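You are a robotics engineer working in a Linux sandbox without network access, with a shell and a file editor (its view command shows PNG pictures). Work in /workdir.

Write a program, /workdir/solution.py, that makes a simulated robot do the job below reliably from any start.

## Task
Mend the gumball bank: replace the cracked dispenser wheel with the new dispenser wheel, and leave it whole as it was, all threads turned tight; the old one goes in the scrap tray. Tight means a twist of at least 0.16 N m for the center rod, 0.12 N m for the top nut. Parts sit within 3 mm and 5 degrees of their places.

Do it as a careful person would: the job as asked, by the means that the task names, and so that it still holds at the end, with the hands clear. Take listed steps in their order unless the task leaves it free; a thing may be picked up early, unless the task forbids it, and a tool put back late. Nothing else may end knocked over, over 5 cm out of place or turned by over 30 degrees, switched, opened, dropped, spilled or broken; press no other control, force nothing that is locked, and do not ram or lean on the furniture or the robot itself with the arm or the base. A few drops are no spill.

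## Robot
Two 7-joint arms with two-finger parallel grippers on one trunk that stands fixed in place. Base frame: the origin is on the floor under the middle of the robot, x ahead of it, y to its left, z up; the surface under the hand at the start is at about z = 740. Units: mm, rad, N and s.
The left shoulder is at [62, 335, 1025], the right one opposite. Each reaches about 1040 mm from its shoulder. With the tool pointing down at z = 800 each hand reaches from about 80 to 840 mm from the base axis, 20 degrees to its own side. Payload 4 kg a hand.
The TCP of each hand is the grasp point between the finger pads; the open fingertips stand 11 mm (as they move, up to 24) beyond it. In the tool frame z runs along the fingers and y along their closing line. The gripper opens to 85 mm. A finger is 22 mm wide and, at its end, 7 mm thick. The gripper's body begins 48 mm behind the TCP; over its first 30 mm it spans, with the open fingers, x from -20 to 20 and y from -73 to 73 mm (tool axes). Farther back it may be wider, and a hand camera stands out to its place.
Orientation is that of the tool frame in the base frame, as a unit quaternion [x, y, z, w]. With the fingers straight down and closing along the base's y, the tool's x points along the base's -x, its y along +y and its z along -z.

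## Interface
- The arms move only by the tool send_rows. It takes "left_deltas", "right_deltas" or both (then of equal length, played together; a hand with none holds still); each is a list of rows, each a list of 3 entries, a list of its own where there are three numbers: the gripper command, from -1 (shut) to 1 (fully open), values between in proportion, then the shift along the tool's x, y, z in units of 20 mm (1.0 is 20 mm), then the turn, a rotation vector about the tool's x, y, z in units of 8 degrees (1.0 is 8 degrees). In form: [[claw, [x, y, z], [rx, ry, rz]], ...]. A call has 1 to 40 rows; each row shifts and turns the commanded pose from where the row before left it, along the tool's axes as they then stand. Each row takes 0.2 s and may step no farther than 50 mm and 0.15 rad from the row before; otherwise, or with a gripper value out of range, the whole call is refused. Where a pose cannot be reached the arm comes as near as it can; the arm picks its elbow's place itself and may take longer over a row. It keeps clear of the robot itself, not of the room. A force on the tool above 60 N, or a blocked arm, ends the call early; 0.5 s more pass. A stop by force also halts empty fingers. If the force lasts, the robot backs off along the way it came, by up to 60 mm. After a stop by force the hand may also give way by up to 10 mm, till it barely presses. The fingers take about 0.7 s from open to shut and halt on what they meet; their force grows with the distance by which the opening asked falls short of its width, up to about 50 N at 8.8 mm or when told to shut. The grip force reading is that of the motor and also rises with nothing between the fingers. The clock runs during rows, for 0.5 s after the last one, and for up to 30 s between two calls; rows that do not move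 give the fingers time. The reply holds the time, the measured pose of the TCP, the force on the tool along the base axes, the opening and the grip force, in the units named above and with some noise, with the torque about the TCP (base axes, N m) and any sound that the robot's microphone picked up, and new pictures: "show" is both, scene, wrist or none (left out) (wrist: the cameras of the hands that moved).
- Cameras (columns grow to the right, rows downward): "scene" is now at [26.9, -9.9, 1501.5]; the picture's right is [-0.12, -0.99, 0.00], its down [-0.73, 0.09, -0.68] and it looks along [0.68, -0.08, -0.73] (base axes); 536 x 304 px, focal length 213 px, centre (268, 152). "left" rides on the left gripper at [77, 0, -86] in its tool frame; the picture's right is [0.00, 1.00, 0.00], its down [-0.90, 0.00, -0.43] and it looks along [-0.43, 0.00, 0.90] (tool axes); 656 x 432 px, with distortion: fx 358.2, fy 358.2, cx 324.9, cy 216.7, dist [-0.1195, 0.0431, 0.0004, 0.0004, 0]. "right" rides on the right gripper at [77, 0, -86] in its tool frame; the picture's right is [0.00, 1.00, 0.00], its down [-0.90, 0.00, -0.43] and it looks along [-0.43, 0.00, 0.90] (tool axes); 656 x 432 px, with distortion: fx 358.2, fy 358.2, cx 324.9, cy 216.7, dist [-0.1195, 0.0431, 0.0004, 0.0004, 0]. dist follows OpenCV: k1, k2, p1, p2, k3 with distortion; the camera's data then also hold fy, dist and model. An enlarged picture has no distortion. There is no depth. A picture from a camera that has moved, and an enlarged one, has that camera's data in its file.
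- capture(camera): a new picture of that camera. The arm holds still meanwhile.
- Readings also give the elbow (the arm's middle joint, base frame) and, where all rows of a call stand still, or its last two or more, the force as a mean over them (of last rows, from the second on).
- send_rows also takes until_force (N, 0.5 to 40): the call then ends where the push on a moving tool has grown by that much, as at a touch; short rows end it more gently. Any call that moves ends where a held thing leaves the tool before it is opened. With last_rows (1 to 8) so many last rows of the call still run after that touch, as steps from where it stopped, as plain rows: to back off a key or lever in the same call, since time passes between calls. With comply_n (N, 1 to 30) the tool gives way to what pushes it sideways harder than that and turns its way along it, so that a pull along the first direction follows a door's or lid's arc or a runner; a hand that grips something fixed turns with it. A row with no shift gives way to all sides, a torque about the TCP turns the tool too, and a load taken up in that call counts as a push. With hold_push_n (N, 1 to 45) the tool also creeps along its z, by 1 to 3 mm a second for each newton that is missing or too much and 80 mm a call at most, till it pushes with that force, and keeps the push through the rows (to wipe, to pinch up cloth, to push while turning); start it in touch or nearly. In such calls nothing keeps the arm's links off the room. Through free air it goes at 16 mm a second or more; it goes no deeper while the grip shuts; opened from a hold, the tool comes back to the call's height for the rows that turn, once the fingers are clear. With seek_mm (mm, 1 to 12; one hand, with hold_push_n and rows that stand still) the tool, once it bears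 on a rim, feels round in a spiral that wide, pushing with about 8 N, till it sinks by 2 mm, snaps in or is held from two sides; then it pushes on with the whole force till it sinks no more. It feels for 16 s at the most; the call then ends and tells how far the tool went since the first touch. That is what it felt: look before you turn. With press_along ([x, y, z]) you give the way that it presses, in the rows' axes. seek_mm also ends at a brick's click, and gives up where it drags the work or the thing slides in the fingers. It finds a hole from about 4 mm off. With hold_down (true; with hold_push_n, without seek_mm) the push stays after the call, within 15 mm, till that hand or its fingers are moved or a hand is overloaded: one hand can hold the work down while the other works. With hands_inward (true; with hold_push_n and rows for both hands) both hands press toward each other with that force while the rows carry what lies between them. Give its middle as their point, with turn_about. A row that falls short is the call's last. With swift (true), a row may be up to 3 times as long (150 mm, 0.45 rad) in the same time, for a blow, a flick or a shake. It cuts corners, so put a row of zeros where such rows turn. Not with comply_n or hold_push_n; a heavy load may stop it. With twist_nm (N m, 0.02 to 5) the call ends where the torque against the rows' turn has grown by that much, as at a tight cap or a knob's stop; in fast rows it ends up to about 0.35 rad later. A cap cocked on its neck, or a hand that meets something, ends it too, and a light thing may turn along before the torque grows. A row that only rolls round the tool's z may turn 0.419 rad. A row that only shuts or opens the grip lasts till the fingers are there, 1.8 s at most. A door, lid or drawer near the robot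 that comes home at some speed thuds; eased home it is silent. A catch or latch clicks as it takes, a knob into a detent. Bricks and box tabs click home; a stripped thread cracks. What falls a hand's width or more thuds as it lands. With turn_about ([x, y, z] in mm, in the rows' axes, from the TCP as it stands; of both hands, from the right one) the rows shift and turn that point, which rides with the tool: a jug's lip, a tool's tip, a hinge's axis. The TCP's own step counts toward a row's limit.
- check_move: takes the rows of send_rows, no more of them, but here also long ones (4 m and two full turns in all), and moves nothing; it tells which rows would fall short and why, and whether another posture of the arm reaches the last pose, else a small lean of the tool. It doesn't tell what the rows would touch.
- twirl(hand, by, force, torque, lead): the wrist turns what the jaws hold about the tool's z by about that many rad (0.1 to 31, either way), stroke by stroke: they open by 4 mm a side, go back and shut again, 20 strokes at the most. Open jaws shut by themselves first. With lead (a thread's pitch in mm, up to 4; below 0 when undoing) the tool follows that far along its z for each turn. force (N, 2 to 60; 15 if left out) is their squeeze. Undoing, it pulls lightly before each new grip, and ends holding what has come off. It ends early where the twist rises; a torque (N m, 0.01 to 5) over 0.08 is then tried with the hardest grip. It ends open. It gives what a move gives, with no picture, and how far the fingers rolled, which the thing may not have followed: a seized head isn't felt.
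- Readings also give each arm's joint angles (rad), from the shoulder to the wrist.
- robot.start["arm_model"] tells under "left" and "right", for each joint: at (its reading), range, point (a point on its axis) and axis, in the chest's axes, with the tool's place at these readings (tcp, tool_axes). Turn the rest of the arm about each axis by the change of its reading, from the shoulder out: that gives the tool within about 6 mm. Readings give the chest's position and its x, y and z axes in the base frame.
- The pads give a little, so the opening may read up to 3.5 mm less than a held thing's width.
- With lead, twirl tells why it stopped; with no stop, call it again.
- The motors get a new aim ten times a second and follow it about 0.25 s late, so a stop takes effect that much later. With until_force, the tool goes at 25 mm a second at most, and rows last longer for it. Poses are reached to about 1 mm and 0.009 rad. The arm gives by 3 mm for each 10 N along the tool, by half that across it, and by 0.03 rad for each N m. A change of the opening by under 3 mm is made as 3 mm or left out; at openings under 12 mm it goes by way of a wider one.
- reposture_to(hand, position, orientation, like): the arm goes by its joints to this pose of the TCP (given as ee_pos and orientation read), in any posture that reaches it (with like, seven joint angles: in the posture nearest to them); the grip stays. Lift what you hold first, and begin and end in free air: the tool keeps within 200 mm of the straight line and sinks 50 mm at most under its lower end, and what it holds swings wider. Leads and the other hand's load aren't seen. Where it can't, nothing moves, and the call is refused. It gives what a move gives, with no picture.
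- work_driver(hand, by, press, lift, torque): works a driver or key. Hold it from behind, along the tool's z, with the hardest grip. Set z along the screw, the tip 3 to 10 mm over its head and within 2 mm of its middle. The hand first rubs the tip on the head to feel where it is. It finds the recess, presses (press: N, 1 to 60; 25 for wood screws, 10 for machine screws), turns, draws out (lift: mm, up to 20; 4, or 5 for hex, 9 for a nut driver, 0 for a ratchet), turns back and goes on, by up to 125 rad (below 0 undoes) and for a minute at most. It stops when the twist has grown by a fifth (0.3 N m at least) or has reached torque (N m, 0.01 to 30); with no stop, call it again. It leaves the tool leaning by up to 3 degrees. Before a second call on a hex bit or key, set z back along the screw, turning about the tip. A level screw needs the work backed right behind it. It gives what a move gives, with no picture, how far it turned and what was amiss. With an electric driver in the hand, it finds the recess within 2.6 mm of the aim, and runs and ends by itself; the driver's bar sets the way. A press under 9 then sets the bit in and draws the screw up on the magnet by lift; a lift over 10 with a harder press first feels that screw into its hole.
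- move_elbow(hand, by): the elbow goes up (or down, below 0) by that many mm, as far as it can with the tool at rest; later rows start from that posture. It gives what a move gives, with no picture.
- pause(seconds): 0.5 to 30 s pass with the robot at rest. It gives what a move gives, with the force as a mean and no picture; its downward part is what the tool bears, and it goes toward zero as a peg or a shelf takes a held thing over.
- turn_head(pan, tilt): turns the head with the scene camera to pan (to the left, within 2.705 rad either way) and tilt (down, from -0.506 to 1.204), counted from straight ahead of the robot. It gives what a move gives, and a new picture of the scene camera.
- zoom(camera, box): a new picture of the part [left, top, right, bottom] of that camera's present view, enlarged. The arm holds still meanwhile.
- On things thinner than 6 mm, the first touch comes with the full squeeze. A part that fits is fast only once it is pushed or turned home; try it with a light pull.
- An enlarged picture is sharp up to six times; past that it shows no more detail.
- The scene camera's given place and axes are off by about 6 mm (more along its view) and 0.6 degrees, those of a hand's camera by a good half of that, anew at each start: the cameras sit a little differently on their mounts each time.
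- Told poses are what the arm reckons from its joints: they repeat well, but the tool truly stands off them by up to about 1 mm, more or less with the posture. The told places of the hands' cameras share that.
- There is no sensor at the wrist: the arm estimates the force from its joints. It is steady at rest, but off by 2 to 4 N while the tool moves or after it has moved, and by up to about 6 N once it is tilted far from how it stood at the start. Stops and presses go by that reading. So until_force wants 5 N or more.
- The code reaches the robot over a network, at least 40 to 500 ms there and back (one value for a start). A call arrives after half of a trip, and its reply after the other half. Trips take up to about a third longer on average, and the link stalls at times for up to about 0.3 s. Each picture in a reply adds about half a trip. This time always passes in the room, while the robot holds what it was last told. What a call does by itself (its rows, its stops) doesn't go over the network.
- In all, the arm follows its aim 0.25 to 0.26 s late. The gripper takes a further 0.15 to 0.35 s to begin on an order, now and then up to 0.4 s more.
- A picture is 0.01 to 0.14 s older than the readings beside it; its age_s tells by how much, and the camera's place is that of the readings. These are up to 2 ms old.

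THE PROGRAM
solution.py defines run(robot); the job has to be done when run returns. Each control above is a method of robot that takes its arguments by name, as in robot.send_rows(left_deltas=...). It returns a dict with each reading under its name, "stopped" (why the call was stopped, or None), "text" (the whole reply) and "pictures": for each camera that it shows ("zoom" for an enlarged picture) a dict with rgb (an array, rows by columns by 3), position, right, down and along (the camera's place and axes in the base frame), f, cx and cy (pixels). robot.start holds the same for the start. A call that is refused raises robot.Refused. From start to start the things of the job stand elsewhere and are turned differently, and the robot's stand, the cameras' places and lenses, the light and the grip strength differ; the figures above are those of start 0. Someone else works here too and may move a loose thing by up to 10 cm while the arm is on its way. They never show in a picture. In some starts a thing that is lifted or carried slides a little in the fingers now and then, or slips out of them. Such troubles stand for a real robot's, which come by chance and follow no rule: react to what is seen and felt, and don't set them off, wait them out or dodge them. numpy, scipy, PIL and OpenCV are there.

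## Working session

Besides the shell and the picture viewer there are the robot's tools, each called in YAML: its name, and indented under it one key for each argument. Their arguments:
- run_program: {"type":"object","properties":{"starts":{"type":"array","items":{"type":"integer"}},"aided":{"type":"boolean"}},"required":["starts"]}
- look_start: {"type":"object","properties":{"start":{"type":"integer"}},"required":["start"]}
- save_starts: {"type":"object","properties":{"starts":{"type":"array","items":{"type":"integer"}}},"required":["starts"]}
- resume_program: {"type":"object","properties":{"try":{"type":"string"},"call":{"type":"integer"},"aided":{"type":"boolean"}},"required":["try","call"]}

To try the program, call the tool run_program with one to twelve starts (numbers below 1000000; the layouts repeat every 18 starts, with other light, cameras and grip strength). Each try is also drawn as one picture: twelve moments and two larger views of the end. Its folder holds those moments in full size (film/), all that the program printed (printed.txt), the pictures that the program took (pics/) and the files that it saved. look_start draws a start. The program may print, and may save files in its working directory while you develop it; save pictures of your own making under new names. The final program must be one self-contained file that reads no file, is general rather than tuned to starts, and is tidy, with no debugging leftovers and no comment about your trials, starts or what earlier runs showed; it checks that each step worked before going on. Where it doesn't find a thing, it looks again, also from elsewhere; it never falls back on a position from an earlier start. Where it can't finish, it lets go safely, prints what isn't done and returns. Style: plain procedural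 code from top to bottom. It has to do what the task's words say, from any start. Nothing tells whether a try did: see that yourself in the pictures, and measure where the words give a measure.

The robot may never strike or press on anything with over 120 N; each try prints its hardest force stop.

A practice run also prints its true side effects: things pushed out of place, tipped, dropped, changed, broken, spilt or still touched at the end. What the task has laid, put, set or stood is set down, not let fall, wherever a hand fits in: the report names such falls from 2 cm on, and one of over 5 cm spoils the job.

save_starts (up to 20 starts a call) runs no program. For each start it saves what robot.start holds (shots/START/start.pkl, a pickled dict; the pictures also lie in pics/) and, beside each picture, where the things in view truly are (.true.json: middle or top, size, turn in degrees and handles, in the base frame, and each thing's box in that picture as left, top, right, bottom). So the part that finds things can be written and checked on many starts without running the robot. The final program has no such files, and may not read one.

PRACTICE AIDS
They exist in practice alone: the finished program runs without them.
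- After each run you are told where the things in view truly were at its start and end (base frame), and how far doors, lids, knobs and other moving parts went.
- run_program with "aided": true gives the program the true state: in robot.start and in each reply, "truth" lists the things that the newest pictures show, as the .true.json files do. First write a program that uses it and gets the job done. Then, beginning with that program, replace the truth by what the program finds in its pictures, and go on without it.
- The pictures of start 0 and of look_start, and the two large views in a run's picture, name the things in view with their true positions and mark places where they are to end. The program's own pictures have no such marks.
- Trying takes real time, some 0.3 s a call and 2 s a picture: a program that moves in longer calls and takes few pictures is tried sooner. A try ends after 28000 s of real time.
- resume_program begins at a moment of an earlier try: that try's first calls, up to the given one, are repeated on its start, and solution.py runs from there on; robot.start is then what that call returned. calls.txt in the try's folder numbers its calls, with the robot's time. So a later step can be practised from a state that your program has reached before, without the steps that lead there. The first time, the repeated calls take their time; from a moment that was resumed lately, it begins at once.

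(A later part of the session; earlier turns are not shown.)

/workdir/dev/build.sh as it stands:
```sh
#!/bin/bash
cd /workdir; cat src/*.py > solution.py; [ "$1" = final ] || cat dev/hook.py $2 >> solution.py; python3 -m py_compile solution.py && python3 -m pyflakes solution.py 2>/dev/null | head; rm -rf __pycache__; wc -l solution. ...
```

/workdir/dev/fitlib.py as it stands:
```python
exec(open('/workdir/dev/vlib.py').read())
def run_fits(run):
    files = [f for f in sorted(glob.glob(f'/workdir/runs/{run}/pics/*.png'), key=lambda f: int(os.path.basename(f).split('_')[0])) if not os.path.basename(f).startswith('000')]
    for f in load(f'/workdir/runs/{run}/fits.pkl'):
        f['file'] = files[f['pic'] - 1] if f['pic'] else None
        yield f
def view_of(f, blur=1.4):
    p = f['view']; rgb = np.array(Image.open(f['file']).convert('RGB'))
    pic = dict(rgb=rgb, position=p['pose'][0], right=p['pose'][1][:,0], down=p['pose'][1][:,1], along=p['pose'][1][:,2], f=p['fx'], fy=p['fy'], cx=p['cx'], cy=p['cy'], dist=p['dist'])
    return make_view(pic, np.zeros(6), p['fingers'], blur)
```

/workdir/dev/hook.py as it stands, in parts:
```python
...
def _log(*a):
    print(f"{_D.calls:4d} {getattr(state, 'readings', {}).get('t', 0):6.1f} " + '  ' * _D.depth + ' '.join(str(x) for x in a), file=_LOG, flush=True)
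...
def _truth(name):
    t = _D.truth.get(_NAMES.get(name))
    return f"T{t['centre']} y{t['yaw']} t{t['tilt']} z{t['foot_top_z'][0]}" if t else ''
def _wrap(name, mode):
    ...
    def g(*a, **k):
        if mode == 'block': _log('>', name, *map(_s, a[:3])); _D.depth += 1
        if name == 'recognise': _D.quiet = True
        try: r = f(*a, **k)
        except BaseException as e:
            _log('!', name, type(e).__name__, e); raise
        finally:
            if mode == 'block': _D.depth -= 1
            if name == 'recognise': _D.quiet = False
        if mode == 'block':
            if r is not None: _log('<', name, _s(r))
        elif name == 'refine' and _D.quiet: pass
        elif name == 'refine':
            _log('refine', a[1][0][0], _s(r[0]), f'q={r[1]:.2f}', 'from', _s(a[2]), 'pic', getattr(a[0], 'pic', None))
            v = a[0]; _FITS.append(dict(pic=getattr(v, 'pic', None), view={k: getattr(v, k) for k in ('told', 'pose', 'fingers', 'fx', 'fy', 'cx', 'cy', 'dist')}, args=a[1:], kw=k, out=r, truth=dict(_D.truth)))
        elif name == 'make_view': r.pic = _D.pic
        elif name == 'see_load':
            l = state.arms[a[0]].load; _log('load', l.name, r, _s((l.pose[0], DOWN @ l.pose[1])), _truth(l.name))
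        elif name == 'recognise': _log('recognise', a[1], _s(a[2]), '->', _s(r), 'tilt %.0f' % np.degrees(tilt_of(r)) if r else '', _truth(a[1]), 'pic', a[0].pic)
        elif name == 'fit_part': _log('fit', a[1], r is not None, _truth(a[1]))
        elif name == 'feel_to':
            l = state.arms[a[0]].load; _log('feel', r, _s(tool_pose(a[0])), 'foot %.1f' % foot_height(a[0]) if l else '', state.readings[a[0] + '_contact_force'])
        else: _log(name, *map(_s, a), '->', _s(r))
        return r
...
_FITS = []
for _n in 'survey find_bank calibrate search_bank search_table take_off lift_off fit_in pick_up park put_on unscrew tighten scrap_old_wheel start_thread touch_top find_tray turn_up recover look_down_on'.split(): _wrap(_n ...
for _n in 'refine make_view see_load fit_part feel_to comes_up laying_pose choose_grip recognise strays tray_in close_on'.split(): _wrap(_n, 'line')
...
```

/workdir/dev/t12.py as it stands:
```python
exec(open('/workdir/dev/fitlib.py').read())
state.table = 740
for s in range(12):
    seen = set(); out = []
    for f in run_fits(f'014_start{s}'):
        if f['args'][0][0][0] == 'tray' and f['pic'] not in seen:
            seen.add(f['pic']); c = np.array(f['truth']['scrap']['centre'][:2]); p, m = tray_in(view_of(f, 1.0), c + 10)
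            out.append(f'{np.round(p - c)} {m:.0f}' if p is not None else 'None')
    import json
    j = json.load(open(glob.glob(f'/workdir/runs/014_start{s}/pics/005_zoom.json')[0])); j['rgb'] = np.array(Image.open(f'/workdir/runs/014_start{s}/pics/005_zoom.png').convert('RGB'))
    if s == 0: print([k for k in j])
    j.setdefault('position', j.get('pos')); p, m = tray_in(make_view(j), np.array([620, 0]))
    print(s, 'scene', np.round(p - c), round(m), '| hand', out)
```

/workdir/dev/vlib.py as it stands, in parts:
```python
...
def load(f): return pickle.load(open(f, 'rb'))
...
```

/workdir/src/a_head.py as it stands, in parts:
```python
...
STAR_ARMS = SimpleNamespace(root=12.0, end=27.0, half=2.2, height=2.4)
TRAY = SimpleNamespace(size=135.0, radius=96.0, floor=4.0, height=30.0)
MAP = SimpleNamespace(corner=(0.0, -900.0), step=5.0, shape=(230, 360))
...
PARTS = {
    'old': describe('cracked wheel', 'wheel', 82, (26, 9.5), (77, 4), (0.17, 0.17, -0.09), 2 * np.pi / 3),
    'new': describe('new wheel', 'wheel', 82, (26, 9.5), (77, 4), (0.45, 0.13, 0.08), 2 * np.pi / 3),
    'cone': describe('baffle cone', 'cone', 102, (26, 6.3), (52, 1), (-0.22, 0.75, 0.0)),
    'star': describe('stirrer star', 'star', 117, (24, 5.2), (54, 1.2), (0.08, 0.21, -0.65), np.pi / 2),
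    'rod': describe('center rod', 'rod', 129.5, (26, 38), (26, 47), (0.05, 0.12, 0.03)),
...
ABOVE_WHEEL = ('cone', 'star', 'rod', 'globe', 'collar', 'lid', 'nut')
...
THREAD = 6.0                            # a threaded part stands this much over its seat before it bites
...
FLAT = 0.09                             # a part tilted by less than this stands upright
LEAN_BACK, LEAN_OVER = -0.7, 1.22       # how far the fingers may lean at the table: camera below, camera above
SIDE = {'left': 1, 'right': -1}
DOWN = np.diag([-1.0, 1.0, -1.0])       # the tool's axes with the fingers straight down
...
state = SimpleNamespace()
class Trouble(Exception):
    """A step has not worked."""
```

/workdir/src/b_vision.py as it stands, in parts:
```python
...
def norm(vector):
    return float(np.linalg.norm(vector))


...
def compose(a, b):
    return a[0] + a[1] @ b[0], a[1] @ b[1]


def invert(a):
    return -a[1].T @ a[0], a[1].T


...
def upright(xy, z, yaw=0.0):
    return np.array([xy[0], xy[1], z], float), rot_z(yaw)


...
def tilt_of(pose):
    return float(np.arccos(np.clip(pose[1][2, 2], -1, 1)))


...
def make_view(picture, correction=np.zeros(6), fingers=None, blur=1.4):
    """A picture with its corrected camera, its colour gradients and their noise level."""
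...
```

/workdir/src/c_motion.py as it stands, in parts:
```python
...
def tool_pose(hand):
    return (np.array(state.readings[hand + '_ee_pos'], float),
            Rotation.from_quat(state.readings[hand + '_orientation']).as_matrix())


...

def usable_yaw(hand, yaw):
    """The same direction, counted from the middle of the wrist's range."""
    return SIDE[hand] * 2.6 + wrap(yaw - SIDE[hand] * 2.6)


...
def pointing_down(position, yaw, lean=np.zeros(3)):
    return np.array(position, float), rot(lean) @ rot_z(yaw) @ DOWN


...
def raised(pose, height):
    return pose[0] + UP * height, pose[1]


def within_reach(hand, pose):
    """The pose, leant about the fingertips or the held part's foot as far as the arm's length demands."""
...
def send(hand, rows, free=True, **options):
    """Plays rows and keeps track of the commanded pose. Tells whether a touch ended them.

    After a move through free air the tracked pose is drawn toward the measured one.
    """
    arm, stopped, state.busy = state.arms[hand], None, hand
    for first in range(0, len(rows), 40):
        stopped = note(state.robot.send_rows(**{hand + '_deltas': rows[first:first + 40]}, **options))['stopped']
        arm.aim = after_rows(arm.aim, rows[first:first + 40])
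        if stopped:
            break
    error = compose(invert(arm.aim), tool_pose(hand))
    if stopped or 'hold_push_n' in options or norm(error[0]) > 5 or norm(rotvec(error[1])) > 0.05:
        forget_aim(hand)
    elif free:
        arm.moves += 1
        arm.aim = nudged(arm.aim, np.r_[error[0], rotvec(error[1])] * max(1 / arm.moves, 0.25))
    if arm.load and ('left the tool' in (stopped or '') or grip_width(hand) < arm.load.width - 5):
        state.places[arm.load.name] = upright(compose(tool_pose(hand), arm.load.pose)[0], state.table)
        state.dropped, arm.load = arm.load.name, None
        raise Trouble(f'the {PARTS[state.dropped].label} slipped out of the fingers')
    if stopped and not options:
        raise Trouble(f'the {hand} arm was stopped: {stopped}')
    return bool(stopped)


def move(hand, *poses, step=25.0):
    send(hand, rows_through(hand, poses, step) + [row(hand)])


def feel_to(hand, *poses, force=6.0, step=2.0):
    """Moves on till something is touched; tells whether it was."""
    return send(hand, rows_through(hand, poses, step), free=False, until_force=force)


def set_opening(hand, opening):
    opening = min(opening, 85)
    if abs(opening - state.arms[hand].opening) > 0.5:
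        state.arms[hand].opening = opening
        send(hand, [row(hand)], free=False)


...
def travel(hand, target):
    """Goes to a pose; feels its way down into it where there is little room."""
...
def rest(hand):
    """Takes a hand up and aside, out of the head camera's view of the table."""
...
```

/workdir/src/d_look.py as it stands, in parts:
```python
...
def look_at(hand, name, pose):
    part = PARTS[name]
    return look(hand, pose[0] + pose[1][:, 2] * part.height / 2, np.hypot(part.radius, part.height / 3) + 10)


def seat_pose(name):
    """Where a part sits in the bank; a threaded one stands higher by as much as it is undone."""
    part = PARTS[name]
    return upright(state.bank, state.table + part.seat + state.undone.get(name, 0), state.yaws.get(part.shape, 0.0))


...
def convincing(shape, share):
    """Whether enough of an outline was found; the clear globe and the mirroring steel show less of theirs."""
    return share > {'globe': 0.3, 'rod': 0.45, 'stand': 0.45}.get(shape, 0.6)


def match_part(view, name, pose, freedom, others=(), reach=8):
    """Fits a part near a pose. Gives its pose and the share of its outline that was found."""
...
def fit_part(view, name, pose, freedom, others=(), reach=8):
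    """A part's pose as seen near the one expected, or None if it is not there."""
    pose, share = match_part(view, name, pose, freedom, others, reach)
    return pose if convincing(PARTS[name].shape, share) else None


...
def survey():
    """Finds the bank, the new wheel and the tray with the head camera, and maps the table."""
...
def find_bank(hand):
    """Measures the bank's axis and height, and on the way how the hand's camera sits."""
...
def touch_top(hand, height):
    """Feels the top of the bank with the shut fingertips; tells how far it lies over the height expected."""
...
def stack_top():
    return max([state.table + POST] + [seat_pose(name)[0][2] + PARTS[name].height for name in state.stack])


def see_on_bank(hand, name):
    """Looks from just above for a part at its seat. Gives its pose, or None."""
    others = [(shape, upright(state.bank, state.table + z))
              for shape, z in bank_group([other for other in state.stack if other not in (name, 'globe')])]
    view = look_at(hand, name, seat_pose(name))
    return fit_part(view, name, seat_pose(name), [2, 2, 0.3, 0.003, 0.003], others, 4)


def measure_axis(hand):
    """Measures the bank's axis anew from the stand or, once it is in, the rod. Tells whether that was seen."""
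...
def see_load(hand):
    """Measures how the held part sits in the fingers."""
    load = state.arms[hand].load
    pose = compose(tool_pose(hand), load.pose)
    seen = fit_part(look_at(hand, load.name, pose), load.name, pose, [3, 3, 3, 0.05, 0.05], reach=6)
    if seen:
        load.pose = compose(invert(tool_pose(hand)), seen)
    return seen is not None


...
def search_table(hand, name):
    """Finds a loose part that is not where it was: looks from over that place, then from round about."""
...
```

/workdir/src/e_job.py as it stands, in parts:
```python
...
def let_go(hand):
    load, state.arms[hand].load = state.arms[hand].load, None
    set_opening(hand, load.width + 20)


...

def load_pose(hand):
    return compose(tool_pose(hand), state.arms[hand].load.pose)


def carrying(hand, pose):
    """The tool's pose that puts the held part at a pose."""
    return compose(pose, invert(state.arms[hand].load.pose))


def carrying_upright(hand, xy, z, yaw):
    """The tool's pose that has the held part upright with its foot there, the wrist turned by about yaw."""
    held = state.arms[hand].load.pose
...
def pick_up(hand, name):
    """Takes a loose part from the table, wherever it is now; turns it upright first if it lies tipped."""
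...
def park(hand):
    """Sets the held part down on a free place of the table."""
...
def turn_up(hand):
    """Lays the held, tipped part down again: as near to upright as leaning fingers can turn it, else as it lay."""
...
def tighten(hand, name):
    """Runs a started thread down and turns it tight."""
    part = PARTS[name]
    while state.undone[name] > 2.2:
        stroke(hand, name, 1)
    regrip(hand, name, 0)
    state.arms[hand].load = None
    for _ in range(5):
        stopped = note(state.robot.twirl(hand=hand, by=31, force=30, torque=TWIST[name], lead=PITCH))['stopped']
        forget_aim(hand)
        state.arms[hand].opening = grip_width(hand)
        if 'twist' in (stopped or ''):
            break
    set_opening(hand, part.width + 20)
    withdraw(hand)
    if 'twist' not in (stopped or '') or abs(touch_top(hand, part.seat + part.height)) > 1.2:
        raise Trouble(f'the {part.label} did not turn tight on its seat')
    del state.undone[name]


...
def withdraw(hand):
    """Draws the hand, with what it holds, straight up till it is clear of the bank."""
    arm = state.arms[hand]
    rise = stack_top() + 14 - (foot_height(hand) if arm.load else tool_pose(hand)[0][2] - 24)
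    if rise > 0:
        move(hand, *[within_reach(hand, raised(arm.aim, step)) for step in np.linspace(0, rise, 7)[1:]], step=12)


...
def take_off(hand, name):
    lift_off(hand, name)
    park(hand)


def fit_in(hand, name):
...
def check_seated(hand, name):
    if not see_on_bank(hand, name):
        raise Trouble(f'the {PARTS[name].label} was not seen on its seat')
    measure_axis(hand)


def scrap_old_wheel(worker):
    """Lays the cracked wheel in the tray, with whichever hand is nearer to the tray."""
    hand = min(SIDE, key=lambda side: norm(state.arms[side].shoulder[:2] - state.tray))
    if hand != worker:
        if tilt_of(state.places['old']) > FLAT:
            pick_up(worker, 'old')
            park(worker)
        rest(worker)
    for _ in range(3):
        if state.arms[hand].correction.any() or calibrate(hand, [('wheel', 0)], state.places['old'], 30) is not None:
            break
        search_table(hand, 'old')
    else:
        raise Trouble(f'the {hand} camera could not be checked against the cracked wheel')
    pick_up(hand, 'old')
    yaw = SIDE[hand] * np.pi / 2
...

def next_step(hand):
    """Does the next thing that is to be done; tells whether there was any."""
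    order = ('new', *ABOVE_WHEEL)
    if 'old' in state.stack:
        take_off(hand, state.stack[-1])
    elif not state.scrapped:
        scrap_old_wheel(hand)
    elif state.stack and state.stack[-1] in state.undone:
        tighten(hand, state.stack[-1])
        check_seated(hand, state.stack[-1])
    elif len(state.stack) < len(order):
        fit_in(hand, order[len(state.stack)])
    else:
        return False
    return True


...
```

```bash
cd /workdir; python3 - <<'E'
import pickle,json,glob
f=pickle.load(open('runs/014_start0/fits.pkl','rb'))
print(f[-1]['truth'].keys()); print(f[-1]['truth']['scrap'])
print(sorted(glob.glob('runs/014_start0/pics/*'))[:20])
print(open('runs/014_start0/pics/005_zoom.json').read()[:800])
E
cat dev/vlib.py; ls runs | tail -30
```

```text
dict_keys(['new dispenser wheel', 'baffle cone', 'stirrer star', 'clear globe', 'neck collar', 'domed lid', 'center rod', 'top nut', 'cracked dispenser wheel', 'scrap', 'gumball bank stand', 'scrap tray', 'gumball bank leaflet', 'gumball refill jar', 'machine oil bottle'])
{'name': 'scrap', 'top': [745.0, 245.0, 744.0], 'size': [134.0, 124.0], 'yaw': -84.0}
['runs/014_start0/pics/000_left.json', 'runs/014_start0/pics/000_left.png', 'runs/014_start0/pics/000_right.json', 'runs/014_start0/pics/000_right.png', 'runs/014_start0/pics/000_scene.json', 'runs/014_start0/pics/000_scene.png', 'runs/014_start0/pics/004_scene.json', 'runs/014_start0/pics/004_scene.png', 'runs/014_start0/pics/005_zoom.json', 'runs/014_start0/pics/005_zoom.png', 'runs/014_start0/pics/008_zoom.json', 'runs/014_start0/pics/008_zoom.png', 'runs/014_start0/pics/010_zoom.json', 'runs/014_start0/pics/010_zoom.png', 'runs/014_start0/pics/012_zoom.json', 'runs/014_start0/pics/012_zoom.png', 'runs/014_start0/pics/015_zoom.json', 'runs/014_start0/pics/015_zoom.png',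 'runs/014_start0/pics/017_zoom.json', 'runs/014_start0/pics/017_zoom.png']
{"position": [20.0, -0.0, 1491.3], "right": [-0.001, -1.0, 0.0], "down": [-0.8135, 0.0008, -0.5815], "along": [0.5815, -0.0006, -0.8135], "f": 348.7, "cx": 268.8, "cy": 170.9, "age_s": 0.039}
import pickle, sys, glob, os
from PIL import Image
_src = ''.join(open(f).read() for f in sorted(glob.glob('/workdir/src/*.py')))
exec(compile(_src, 'solution', 'exec'))
def load(f): return pickle.load(open(f, 'rb'))
def overlay(view, items, scale=1, others=(), turned=False):
    im = cv2.resize(view.rgb, None, fx=scale, fy=scale, interpolation=cv2.INTER_CUBIC).copy()
    for group, pose in items:
        P, T = visible_edges(view, group, pose, others, turned)
        if len(P) == 0: continue
        px, n = edge_pixels(view, P, T, pose)
        for u in px[in_picture(view, px, 0)]:
            cv2.circle(im, tuple(np.round(((u + 0.5) * scale - 0.5) * 16).astype(int).tolist()), 18, (255, 0, 255), -1, cv2.LINE_AA, 4)
    return im
def mont(ims, cols, out='/workdir/pics/m.png'):
    w = max(i.shape[1] for i in ims); h = max(i.shape[0] for i in ims)
    M = np.zeros((h * ((len(ims) + cols - 1) // cols), w * cols, 3), np.uint8)
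    for i, im in enumerate(ims): M[(i // cols) * h:(i // cols) * h + im.shape[0], (i % cols) * w:(i % cols) * w + im.shape[1]] = im
    Image.fromarray(M).save(out)
def label(im, s):
    cv2.putText(im, s, (4, 18), cv2.FONT_HERSHEY_SIMPLEX, 0.55, (0, 0, 0), 3); cv2.putText(im, s, (4, 18), cv2.FONT_HERSHEY_SIMPLEX, 0.55, (255, 255, 255), 1); return im
011_start3
011_start4
011_start5
011_start6
011_start7
011_start8
011_start9
012_start1
013_start0
014_start0
014_start1
014_start10
014_start11
014_start2
014_start3
014_start4
014_start5
014_start6
014_start7
014_start8
014_start9
015_start12
015_start13
015_start14
015_start15
015_start16
015_start17
015_start18
015_start19
016_start4
```

```bash
cd /workdir; sed -i "s/\['scrap'\]\['centre'\]/['scrap']['top']/" dev/t12.py; python3 dev/t12.py
```

```text
['position', 'right', 'down', 'along', 'f', 'cx', 'cy', 'age_s', 'rgb']
0 scene [ -9. -13.] 24 | hand ['[ 0. -1.] 12', '[ 0. -1.] 12']
1 scene [18. -3.] 24 | hand ['[1. 1.] 12', '[1. 0.] 12']
2 scene [  4. -12.] 25 | hand ['[ 2. -1.] 8', '[ 2. -0.] 13']
3 scene [5. 3.] 27 | hand ['[-0.  1.] 13', '[-0.  2.] 13']
4 scene [-2. -5.] 21 | hand ['[1. 2.] 15', '[-0.  1.] 13']
5 scene [-15.  -6.] 16 | hand ['[ 1. -0.] 11', '[0. 1.] 13']
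6 scene [3. 1.] 24 | hand ['[-1.  4.] 9', '[-1.  4.] 9', '[-1.  4.] 9']
7 scene [-7. 13.] 24 | hand ['[-3.  3.] 13', '[-3.  3.] 13']
8 scene [-6. -3.] 22 | hand ['[2. 2.] 12', '[2. 2.] 13']
9 scene [-1. -1.] 21 | hand ['[0. 1.] 12', '[-0.  2.] 12']
10 scene [-13.  10.] 29 | hand ['[0. 2.] 12', '[-0.  2.] 13']
11 scene [-5.  9.] 20 | hand ['[0. 4.] 10', '[0. 2.] 15']
```

```bash
cd /workdir; cat dev/stats.py; python3 dev/stats.py 014 | cut -c1-260 | head -70
```

```text
import re, sys, glob, numpy as np, collections
run = sys.argv[1]
feel = collections.defaultdict(list); load = collections.defaultdict(list); q = collections.defaultdict(list); top = collections.defaultdict(list)
for f in sorted(glob.glob(f'runs/{run}_start*/log.txt')):
    s = f.split('start')[1].split('/')[0]; L = open(f).read().split('\n')
    m = re.search(r'table ([\d.]+)', L[-2]); table = float(m.group(1)) if m else 740
    ctx = part = None
    for l in L:
        m = re.search(r'> (take_off|fit_in|tighten) \w+ (\w+)', l)
        if m: part = m.group(2)
        m = re.search(r'> (park|put_on|scrap_old_wheel|tighten|pick_up|lift_off|find_bank)', l)
        if m: ctx = m.group(1)
        m = re.search(r'feel (\w+) .*foot ([\d.]+)', l)
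        if m: feel[ctx, part].append(float(m.group(2)) - table if m.group(1) == 'True' else -99)
        m = re.search(r'load (\w+) (\w+) <([-\d.]+),([-\d.]+),([-\d.]+) y[-\d.]+ t([-\d.]+),([-\d.]+)', l)
        if m:
            v = list(map(float, m.groups()[2:])); load[m.group(1)].append(v)
            if m.group(2) != 'True' or max(abs(v[0]), abs(v[1])) > 3.2 or max(abs(v[3]), abs(v[4])) > 3: print('start', s, l[:150].strip())
        m = re.search(r'refine (\w+) .* q=([\d.]+)', l)
        if m: q[m.group(1)].append(float(m.group(2)))
        m = re.search(r'< touch_top (\S+)', l)
        if m: top[ctx, part].append(float(m.group(1)))
        if re.search(r'> search_|fit \w+ False|start_thread False', l): print('start', s, l[:150].strip())
for k, v in feel.items(): print(k, len(v), np.round(np.percentile(v, [0, 25, 50, 75, 100]), 1))
for k, v in top.items(): print('top', k, np.round(v, 1))
for k, v in load.items(): print('load', k, np.round(np.min(v, 0), 1), np.round(np.max(v, 0), 1))
for k, v in q.items(): print('q', k, len(v), np.round(np.percentile(v, [0, 2, 10, 50]), 2))
start 1 268  564.4     fit star False T[383.0, -341.0, 746.0] y-44.0 t0 z740.0
start 1 268  564.4     > search_table right star
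start 11 78  212.8   > search_table right lid
start 3 391  887.3   > search_table right nut
start 5 224  562.5   > search_table left old
start 6 207  475.4     fit old False T[351.0, 230.0, 750.0] y-91.0 t0 z740.0
start 6 207  475.4     > search_table left old
start 7 211  526.9     fit old False T[485.0, 114.0, 750.0] y-90.0 t0 z740.0
start 7 211  526.9     > search_table left old
start 7 226  554.7   load old True <0.9,3.5,32.9 y-119.9 t-0.3,-0.1> T[712.0, 172.0, 794.0] y-180.0 t0 z784.0
start 8 371  867.4   > search_table right lid
('park', 'nut') 12 [-0.2 -0.   0.1  0.3  0.5]
('park', 'lid') 11 [-0.1  0.3  0.5  0.7  0.8]
('park', 'collar') 12 [-0.4  0.1  0.3  0.5  0.7]
('park', 'globe') 16 [1.1 1.3 1.5 1.8 2.3]
('park', 'rod') 12 [-0.4 -0.2  0.   0.2  0.5]
('park', 'star') 12 [-0.1  0.   0.1  0.2  0.7]
('park', 'cone') 12 [-0.3  0.3  0.5  0.6  0.7]
('park', 'old') 15 [-99.    0.1   0.3   0.5   0.8]
('pick_up', 'old') 14 [-99.    3.7   4.    4.2   6.4]
('put_on', 'new') 11 [-99.   81.7  82.3  82.5  82.7]
('put_on', 'cone') 11 [102.3 102.4 102.5 102.6 102.8]
('put_on', 'star') 11 [-99.    8.9 116.9 117.1 127.5]
('put_on', 'rod') 11 [-99.   18.1 135.7 136.1 136.1]
('put_on', 'globe') 22 [93.9 94.2 94.4 94.6 94.7]
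('put_on', 'collar') 11 [-99.  189.  189.4 189.5 189.7]
('put_on', 'lid') 12 [-99.  199.2 199.3 199.4 204.4]
('put_on', 'nut') 10 [-99.  -18.1 224.8 225.2 225.5]
top ('find_bank', None) [-0.7 -0.6 -0.4  0.  -0.1 -0.5 -0.4 -0.4  0.5 -0.4 -0.4 -0.8]
top ('tighten', 'rod') [0.6 0.5 0.5 0.5 0.4 0.4 0.5 0.6 0.6 0.6 0.6]
top ('tighten', 'nut') [-0.1 -0.1 -0.   0.1  0.  -0.1  0.1 -0.  -0.   0. ]
load nut [-1.7 -0.8 25.8 -2.2 -0.4] [ 0.8  1.1 29.1 -0.6  1.1]
load lid [-1.5 -1.3 25.  -0.5 -1.1] [ 1.3  1.1 28.2  0.7  0.9]
load collar [-1.1 -1.1 18.8 -0.9 -0.8] [ 1.3  1.  26.8  0.1  0.8]
load globe [ -2.9  -1.7 108.8  -2.2  -0.9] [  3.1   1.8 115.2   1.5   0.7]
load rod [-1.6 -1.4 60.  -0.5 -0.8] [ 1.8  1.2 68.1  0.6  0.7]
load star [-1.6 -1.1 27.8 -1.3 -0.6] [ 1.3  1.1 30.2 -0.   0.7]
load cone [-1.  -1.1 28.7 -0.4 -0.7] [ 1.4  1.1 35.   0.6  0.6]
load old [-1.4 -1.  31.8 -0.5 -1.4] [ 1.7  3.5 38.1  0.5  0.5]
load new [-1.4 -1.2 32.7 -0.4 -0.1] [ 0.6  0.9 34.6  0.5  0.3]
q nut 185 [0.85 0.85 0.87 0.96]
q lid 104 [0.89 0.9  0.96 0.98]
q collar 103 [0.89 0.9  0.93 0.97]
q globe 130 [0.76 0.79 0.81 0.89]
q rod 103 [0.8  0.82 0.84 0.88]
q stand 69 [0.64 0.65 0.71 0.78]
q star 82 [0.08 0.74 0.8  0.86]
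q cone 80 [0.74 0.83 0.88 0.92]
q wheel 204 [0.06 0.8  0.86 0.91]
q tray 52 [0.26 0.3  0.44 0.6 ]
```

```bash
cd /workdir; python3 - <<'E'
import re
def sub(f, a, b, n=1):
    s = open(f).read(); assert s.count(a) >= 1, (f, a); open(f, 'w').write(s.replace(a, b, n))
sub('src/a_head.py', 'size=135.0', 'size=142.0')
sub('src/c_motion.py', """        state.places[arm.load.name] = upright(compose(tool_pose(hand), arm.load.pose)[0], state.table)
        state.dropped, arm.load = arm.load.name, None
        raise Trouble(f'the {PARTS[state.dropped].label} slipped out of the fingers')
""", """        name, place, arm.load = arm.load.name, load_pose(hand)[0], None
        lose(name, place)
        raise Trouble(f'the {PARTS[name].label} slipped out of the fingers')
""")
sub('src/c_motion.py', """def usable_yaw(""", """def load_pose(hand):
    return compose(tool_pose(hand), state.arms[hand].load.pose)


def lose(name, place):
    \"\"\"Notes that a part has to be looked for, and where it was last.\"\"\"
    state.stack = [other for other in state.stack if other != name]
    state.places[name], state.lost = upright(place, state.table), name


def usable_yaw(""")
sub('src/e_job.py', """def load_pose(hand):
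    return compose(tool_pose(hand), state.arms[hand].load.pose)


""", "")
sub('src/d_look.py', """    pose = compose(tool_pose(hand), load.pose)
    seen = fit_part(look_at(hand, load.name, pose), load.name, pose, [3, 3, 3, 0.05, 0.05], reach=6)
    if seen:
        load.pose = compose(invert(tool_pose(hand)), seen)
    return seen is not None
""", """    view, fits = look_at(hand, load.name, load_pose(hand)), []
    for slide in (0, 4, 8):
        pose = load_pose(hand)[0] + slide * tool_pose(hand)[1][:, 2], load_pose(hand)[1]
        for reach in (6, 0):
            pose, share = match_part(view, load.name, pose, [3, 3, 3, 0.05, 0.05], reach=reach)
        fits.append((share - 0.005 * slide, pose))
    share, pose = max(fits, key=lambda fit: fit[0])
    if convincing(PARTS[load.name].shape, share):
        load.pose = compose(invert(tool_pose(hand)), pose)
""")
s = open('src/e_job.py').read()
i = s.index('def next_step(hand)')
s = s[:i] + '''def next_step():
    """Does the next thing that is to be done; tells whether there was any."""
    hand, order = state.worker, ('new', *ABOVE_WHEEL)
    if hand is None:
        survey()
        hand = min(SIDE, key=lambda side: norm(state.arms[side].shoulder[:2] - state.bank) + 40 * SIDE[side])
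        find_bank(hand)
        state.worker = hand
    elif 'old' in state.stack:
        take_off(hand, state.stack[-1])
    elif not state.scrapped:
        scrap_old_wheel(hand)
    elif state.stack and state.stack[-1] in state.undone:
        tighten(hand, state.stack[-1])
    elif len(state.stack) < len(order):
        fit_in(hand, order[len(state.stack)])
    else:
        return False
    return True


def find_lost(hand):
    """Finds the part that was lost: on its seat if that was near the bank, else on the table."""
    name = state.lost
    if norm(state.places[name][0][:2] - state.bank) < 100:
        top = max(stack_top(), seat_pose(name)[0][2] + PARTS[name].height)
        move(hand, within_reach(hand, raised(state.arms[hand].aim, max(0, top + 38 - tool_pose(hand)[0][2]))))
        for yaw in (1.6, 3.1, 4.6):
            travel(hand, pointing_down([*state.bank, top + 38], SIDE[hand] * yaw))
            if see_on_bank(hand, name):
                del state.places[name]
                state.stack.append(name)
                return
    search_table(hand, name)


def recover(hand):
    """Frees a hand after a step has failed, and finds what it has lost."""
    arm = state.arms[hand]
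    if arm.load and arm.load.name in state.stack:
        let_go(hand)
    if state.lost:
        set_opening(hand, PARTS[state.lost].width + 20)
    if state.bank is not None and norm(tool_pose(hand)[0][:2] - state.bank) < 60:
        withdraw(hand)
    if arm.load and tilt_of(load_pose(hand)) > 0.5:
        turn_up(hand)
    elif arm.load:
        park(hand)
    if state.lost:
        find_lost(hand)
        state.lost = None


def stand_back(hand):
    """Lowers whatever a hand still holds till it bears, lets go of it and takes the hand away."""
    if state.arms[hand].load:
        feel_to(hand, raised(state.arms[hand].aim, state.table - 40 - tool_pose(hand)[0][2]), step=4)
        name, pose = state.arms[hand].load.name, load_pose(hand)
        let_go(hand)
        move(hand, within_reach(hand, raised(state.arms[hand].aim, PARTS[name].height + 20)))
        state.places[name] = pose
    rest(hand)


def left_to_do():
    missing = [name for name in ('new', *ABOVE_WHEEL) if name not in state.stack]
    return (['the cracked wheel is not in the scrap tray'] * (not state.scrapped)
            + [f'the {PARTS[name].label} is not in the bank' for name in missing]
            + [f'the {PARTS[name].label} is not tight' for name in state.undone if name not in missing])


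def set_up(robot):
    start = robot.start
    state.__dict__.update(robot=robot, readings=dict(start), arms={}, worker=None, busy=None, table=740.0, bank=None,
                          tray=None, places={}, yaws={}, clutter=[], stack=['old', *ABOVE_WHEEL], undone={},
                          lost=None, scrapped=False, scene_correction=np.zeros(6))
    for hand in SIDE:
        model, camera = start['arm_model'][hand], make_view(start['pictures'][hand])
        shoulder, elbow, wrist = np.array(model['point'])[[1, 3, 5]]
        state.arms[hand] = SimpleNamespace(
            shoulder=start['chest position'] + shoulder @ np.array(start['chest axes']),
            length=norm(elbow - shoulder) + norm(wrist - elbow), hand_length=norm(model['tcp'] - wrist),
            camera=camera, mount=compose(invert(tool_pose(hand)), camera.told), correction=np.zeros(6),
            aim=tool_pose(hand), moves=1, opening=85.0, load=None)


def run(robot):
    set_up(robot)
    for _ in range(ATTEMPTS):
        try:
            if state.busy:
                recover(state.busy)
            while next_step():
                pass
            break
        except (Trouble, robot.Refused) as trouble:
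            print(f'Trouble: {trouble}.')
    for hand in SIDE:
        try:
            stand_back(hand)
        except (Trouble, robot.Refused) as trouble:
            print(f'Trouble: {trouble}.')
    print('Not done: ' + '; '.join(left_to_do()) + '.' if left_to_do() else 'The bank is mended.')
'''
open('src/e_job.py', 'w').write(s)
sub('src/e_job.py', """    if not see_on_bank(hand, name):
        raise Trouble(f'the {PARTS[name].label} was not seen on its seat')
""", """    if not see_on_bank(hand, name):
        lose(name, state.bank)
        raise Trouble(f'the {PARTS[name].label} was not seen on its seat')
""")
sub('src/e_job.py', """    if 'twist' not in (stopped or '') or abs(touch_top(hand, part.seat + part.height)) > 1.2:
        raise Trouble(f'the {part.label} did not turn tight on its seat')
    del state.undone[name]
""", """    rise = touch_top(hand, part.seat + part.height)
    if 'twist' not in (stopped or '') or abs(rise) > 1.5:
        state.undone[name] = float(np.clip(rise, 0, THREAD))
        raise Trouble(f'the {part.label} did not turn tight on its seat')
    del state.undone[name]
    measure_axis(hand)
""")
sub('src/a_head.py', "SIDE = {", "ATTEMPTS = 14                           # so many troubles end the job\nSIDE = {")
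sub('dev/hook.py', "_log('load', l.name, r, ", "_log('load', l.name, True, ")
sub('dev/hook.py', "recover look_down_on", "recover look_down_on find_lost")
sub('dev/hook.py', "        if name == 'recognise': _D.quiet = True", "        if name in ('recognise', 'see_load'): _D.quiet = name")
sub('dev/hook.py', "            if name == 'recognise': _D.quiet = False", "            if name in ('recognise', 'see_load'): _D.quiet = False")
sub('dev/hook.py', "elif name == 'refine' and _D.quiet: pass", "elif name == 'refine' and _D.quiet: _D.qs = getattr(_D, 'qs', [])[-5:] + [round(r[1], 2)]")
sub('dev/hook.py', "DOWN @ l.pose[1])), _truth(l.name))", "DOWN @ l.pose[1])), _truth(l.name), 'q', _D.qs[1::2], 'pic', _D.pic)")
E
dev/build.sh
```

```text
1645 solution.py
```

```bash
cd /workdir; python3 - <<'E'
def sub(f, a, b, n=1):
    s = open(f).read(); assert s.count(a) >= 1, (f, a); open(f, 'w').write(s.replace(a, b, n))
sub('src/e_job.py', """    if hand != worker:
        if tilt_of(state.places['old']) > FLAT:
            pick_up(worker, 'old')
""", """    if hand != worker:
        far = norm((state.places['old'][0] - state.arms[hand].shoulder)[:2]) > 720
        if far or tilt_of(state.places['old']) > FLAT and not state.arms[hand].correction.any():
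            pick_up(worker, 'old')
""")
E
dev/build.sh
```

```text
1646 solution.py
```

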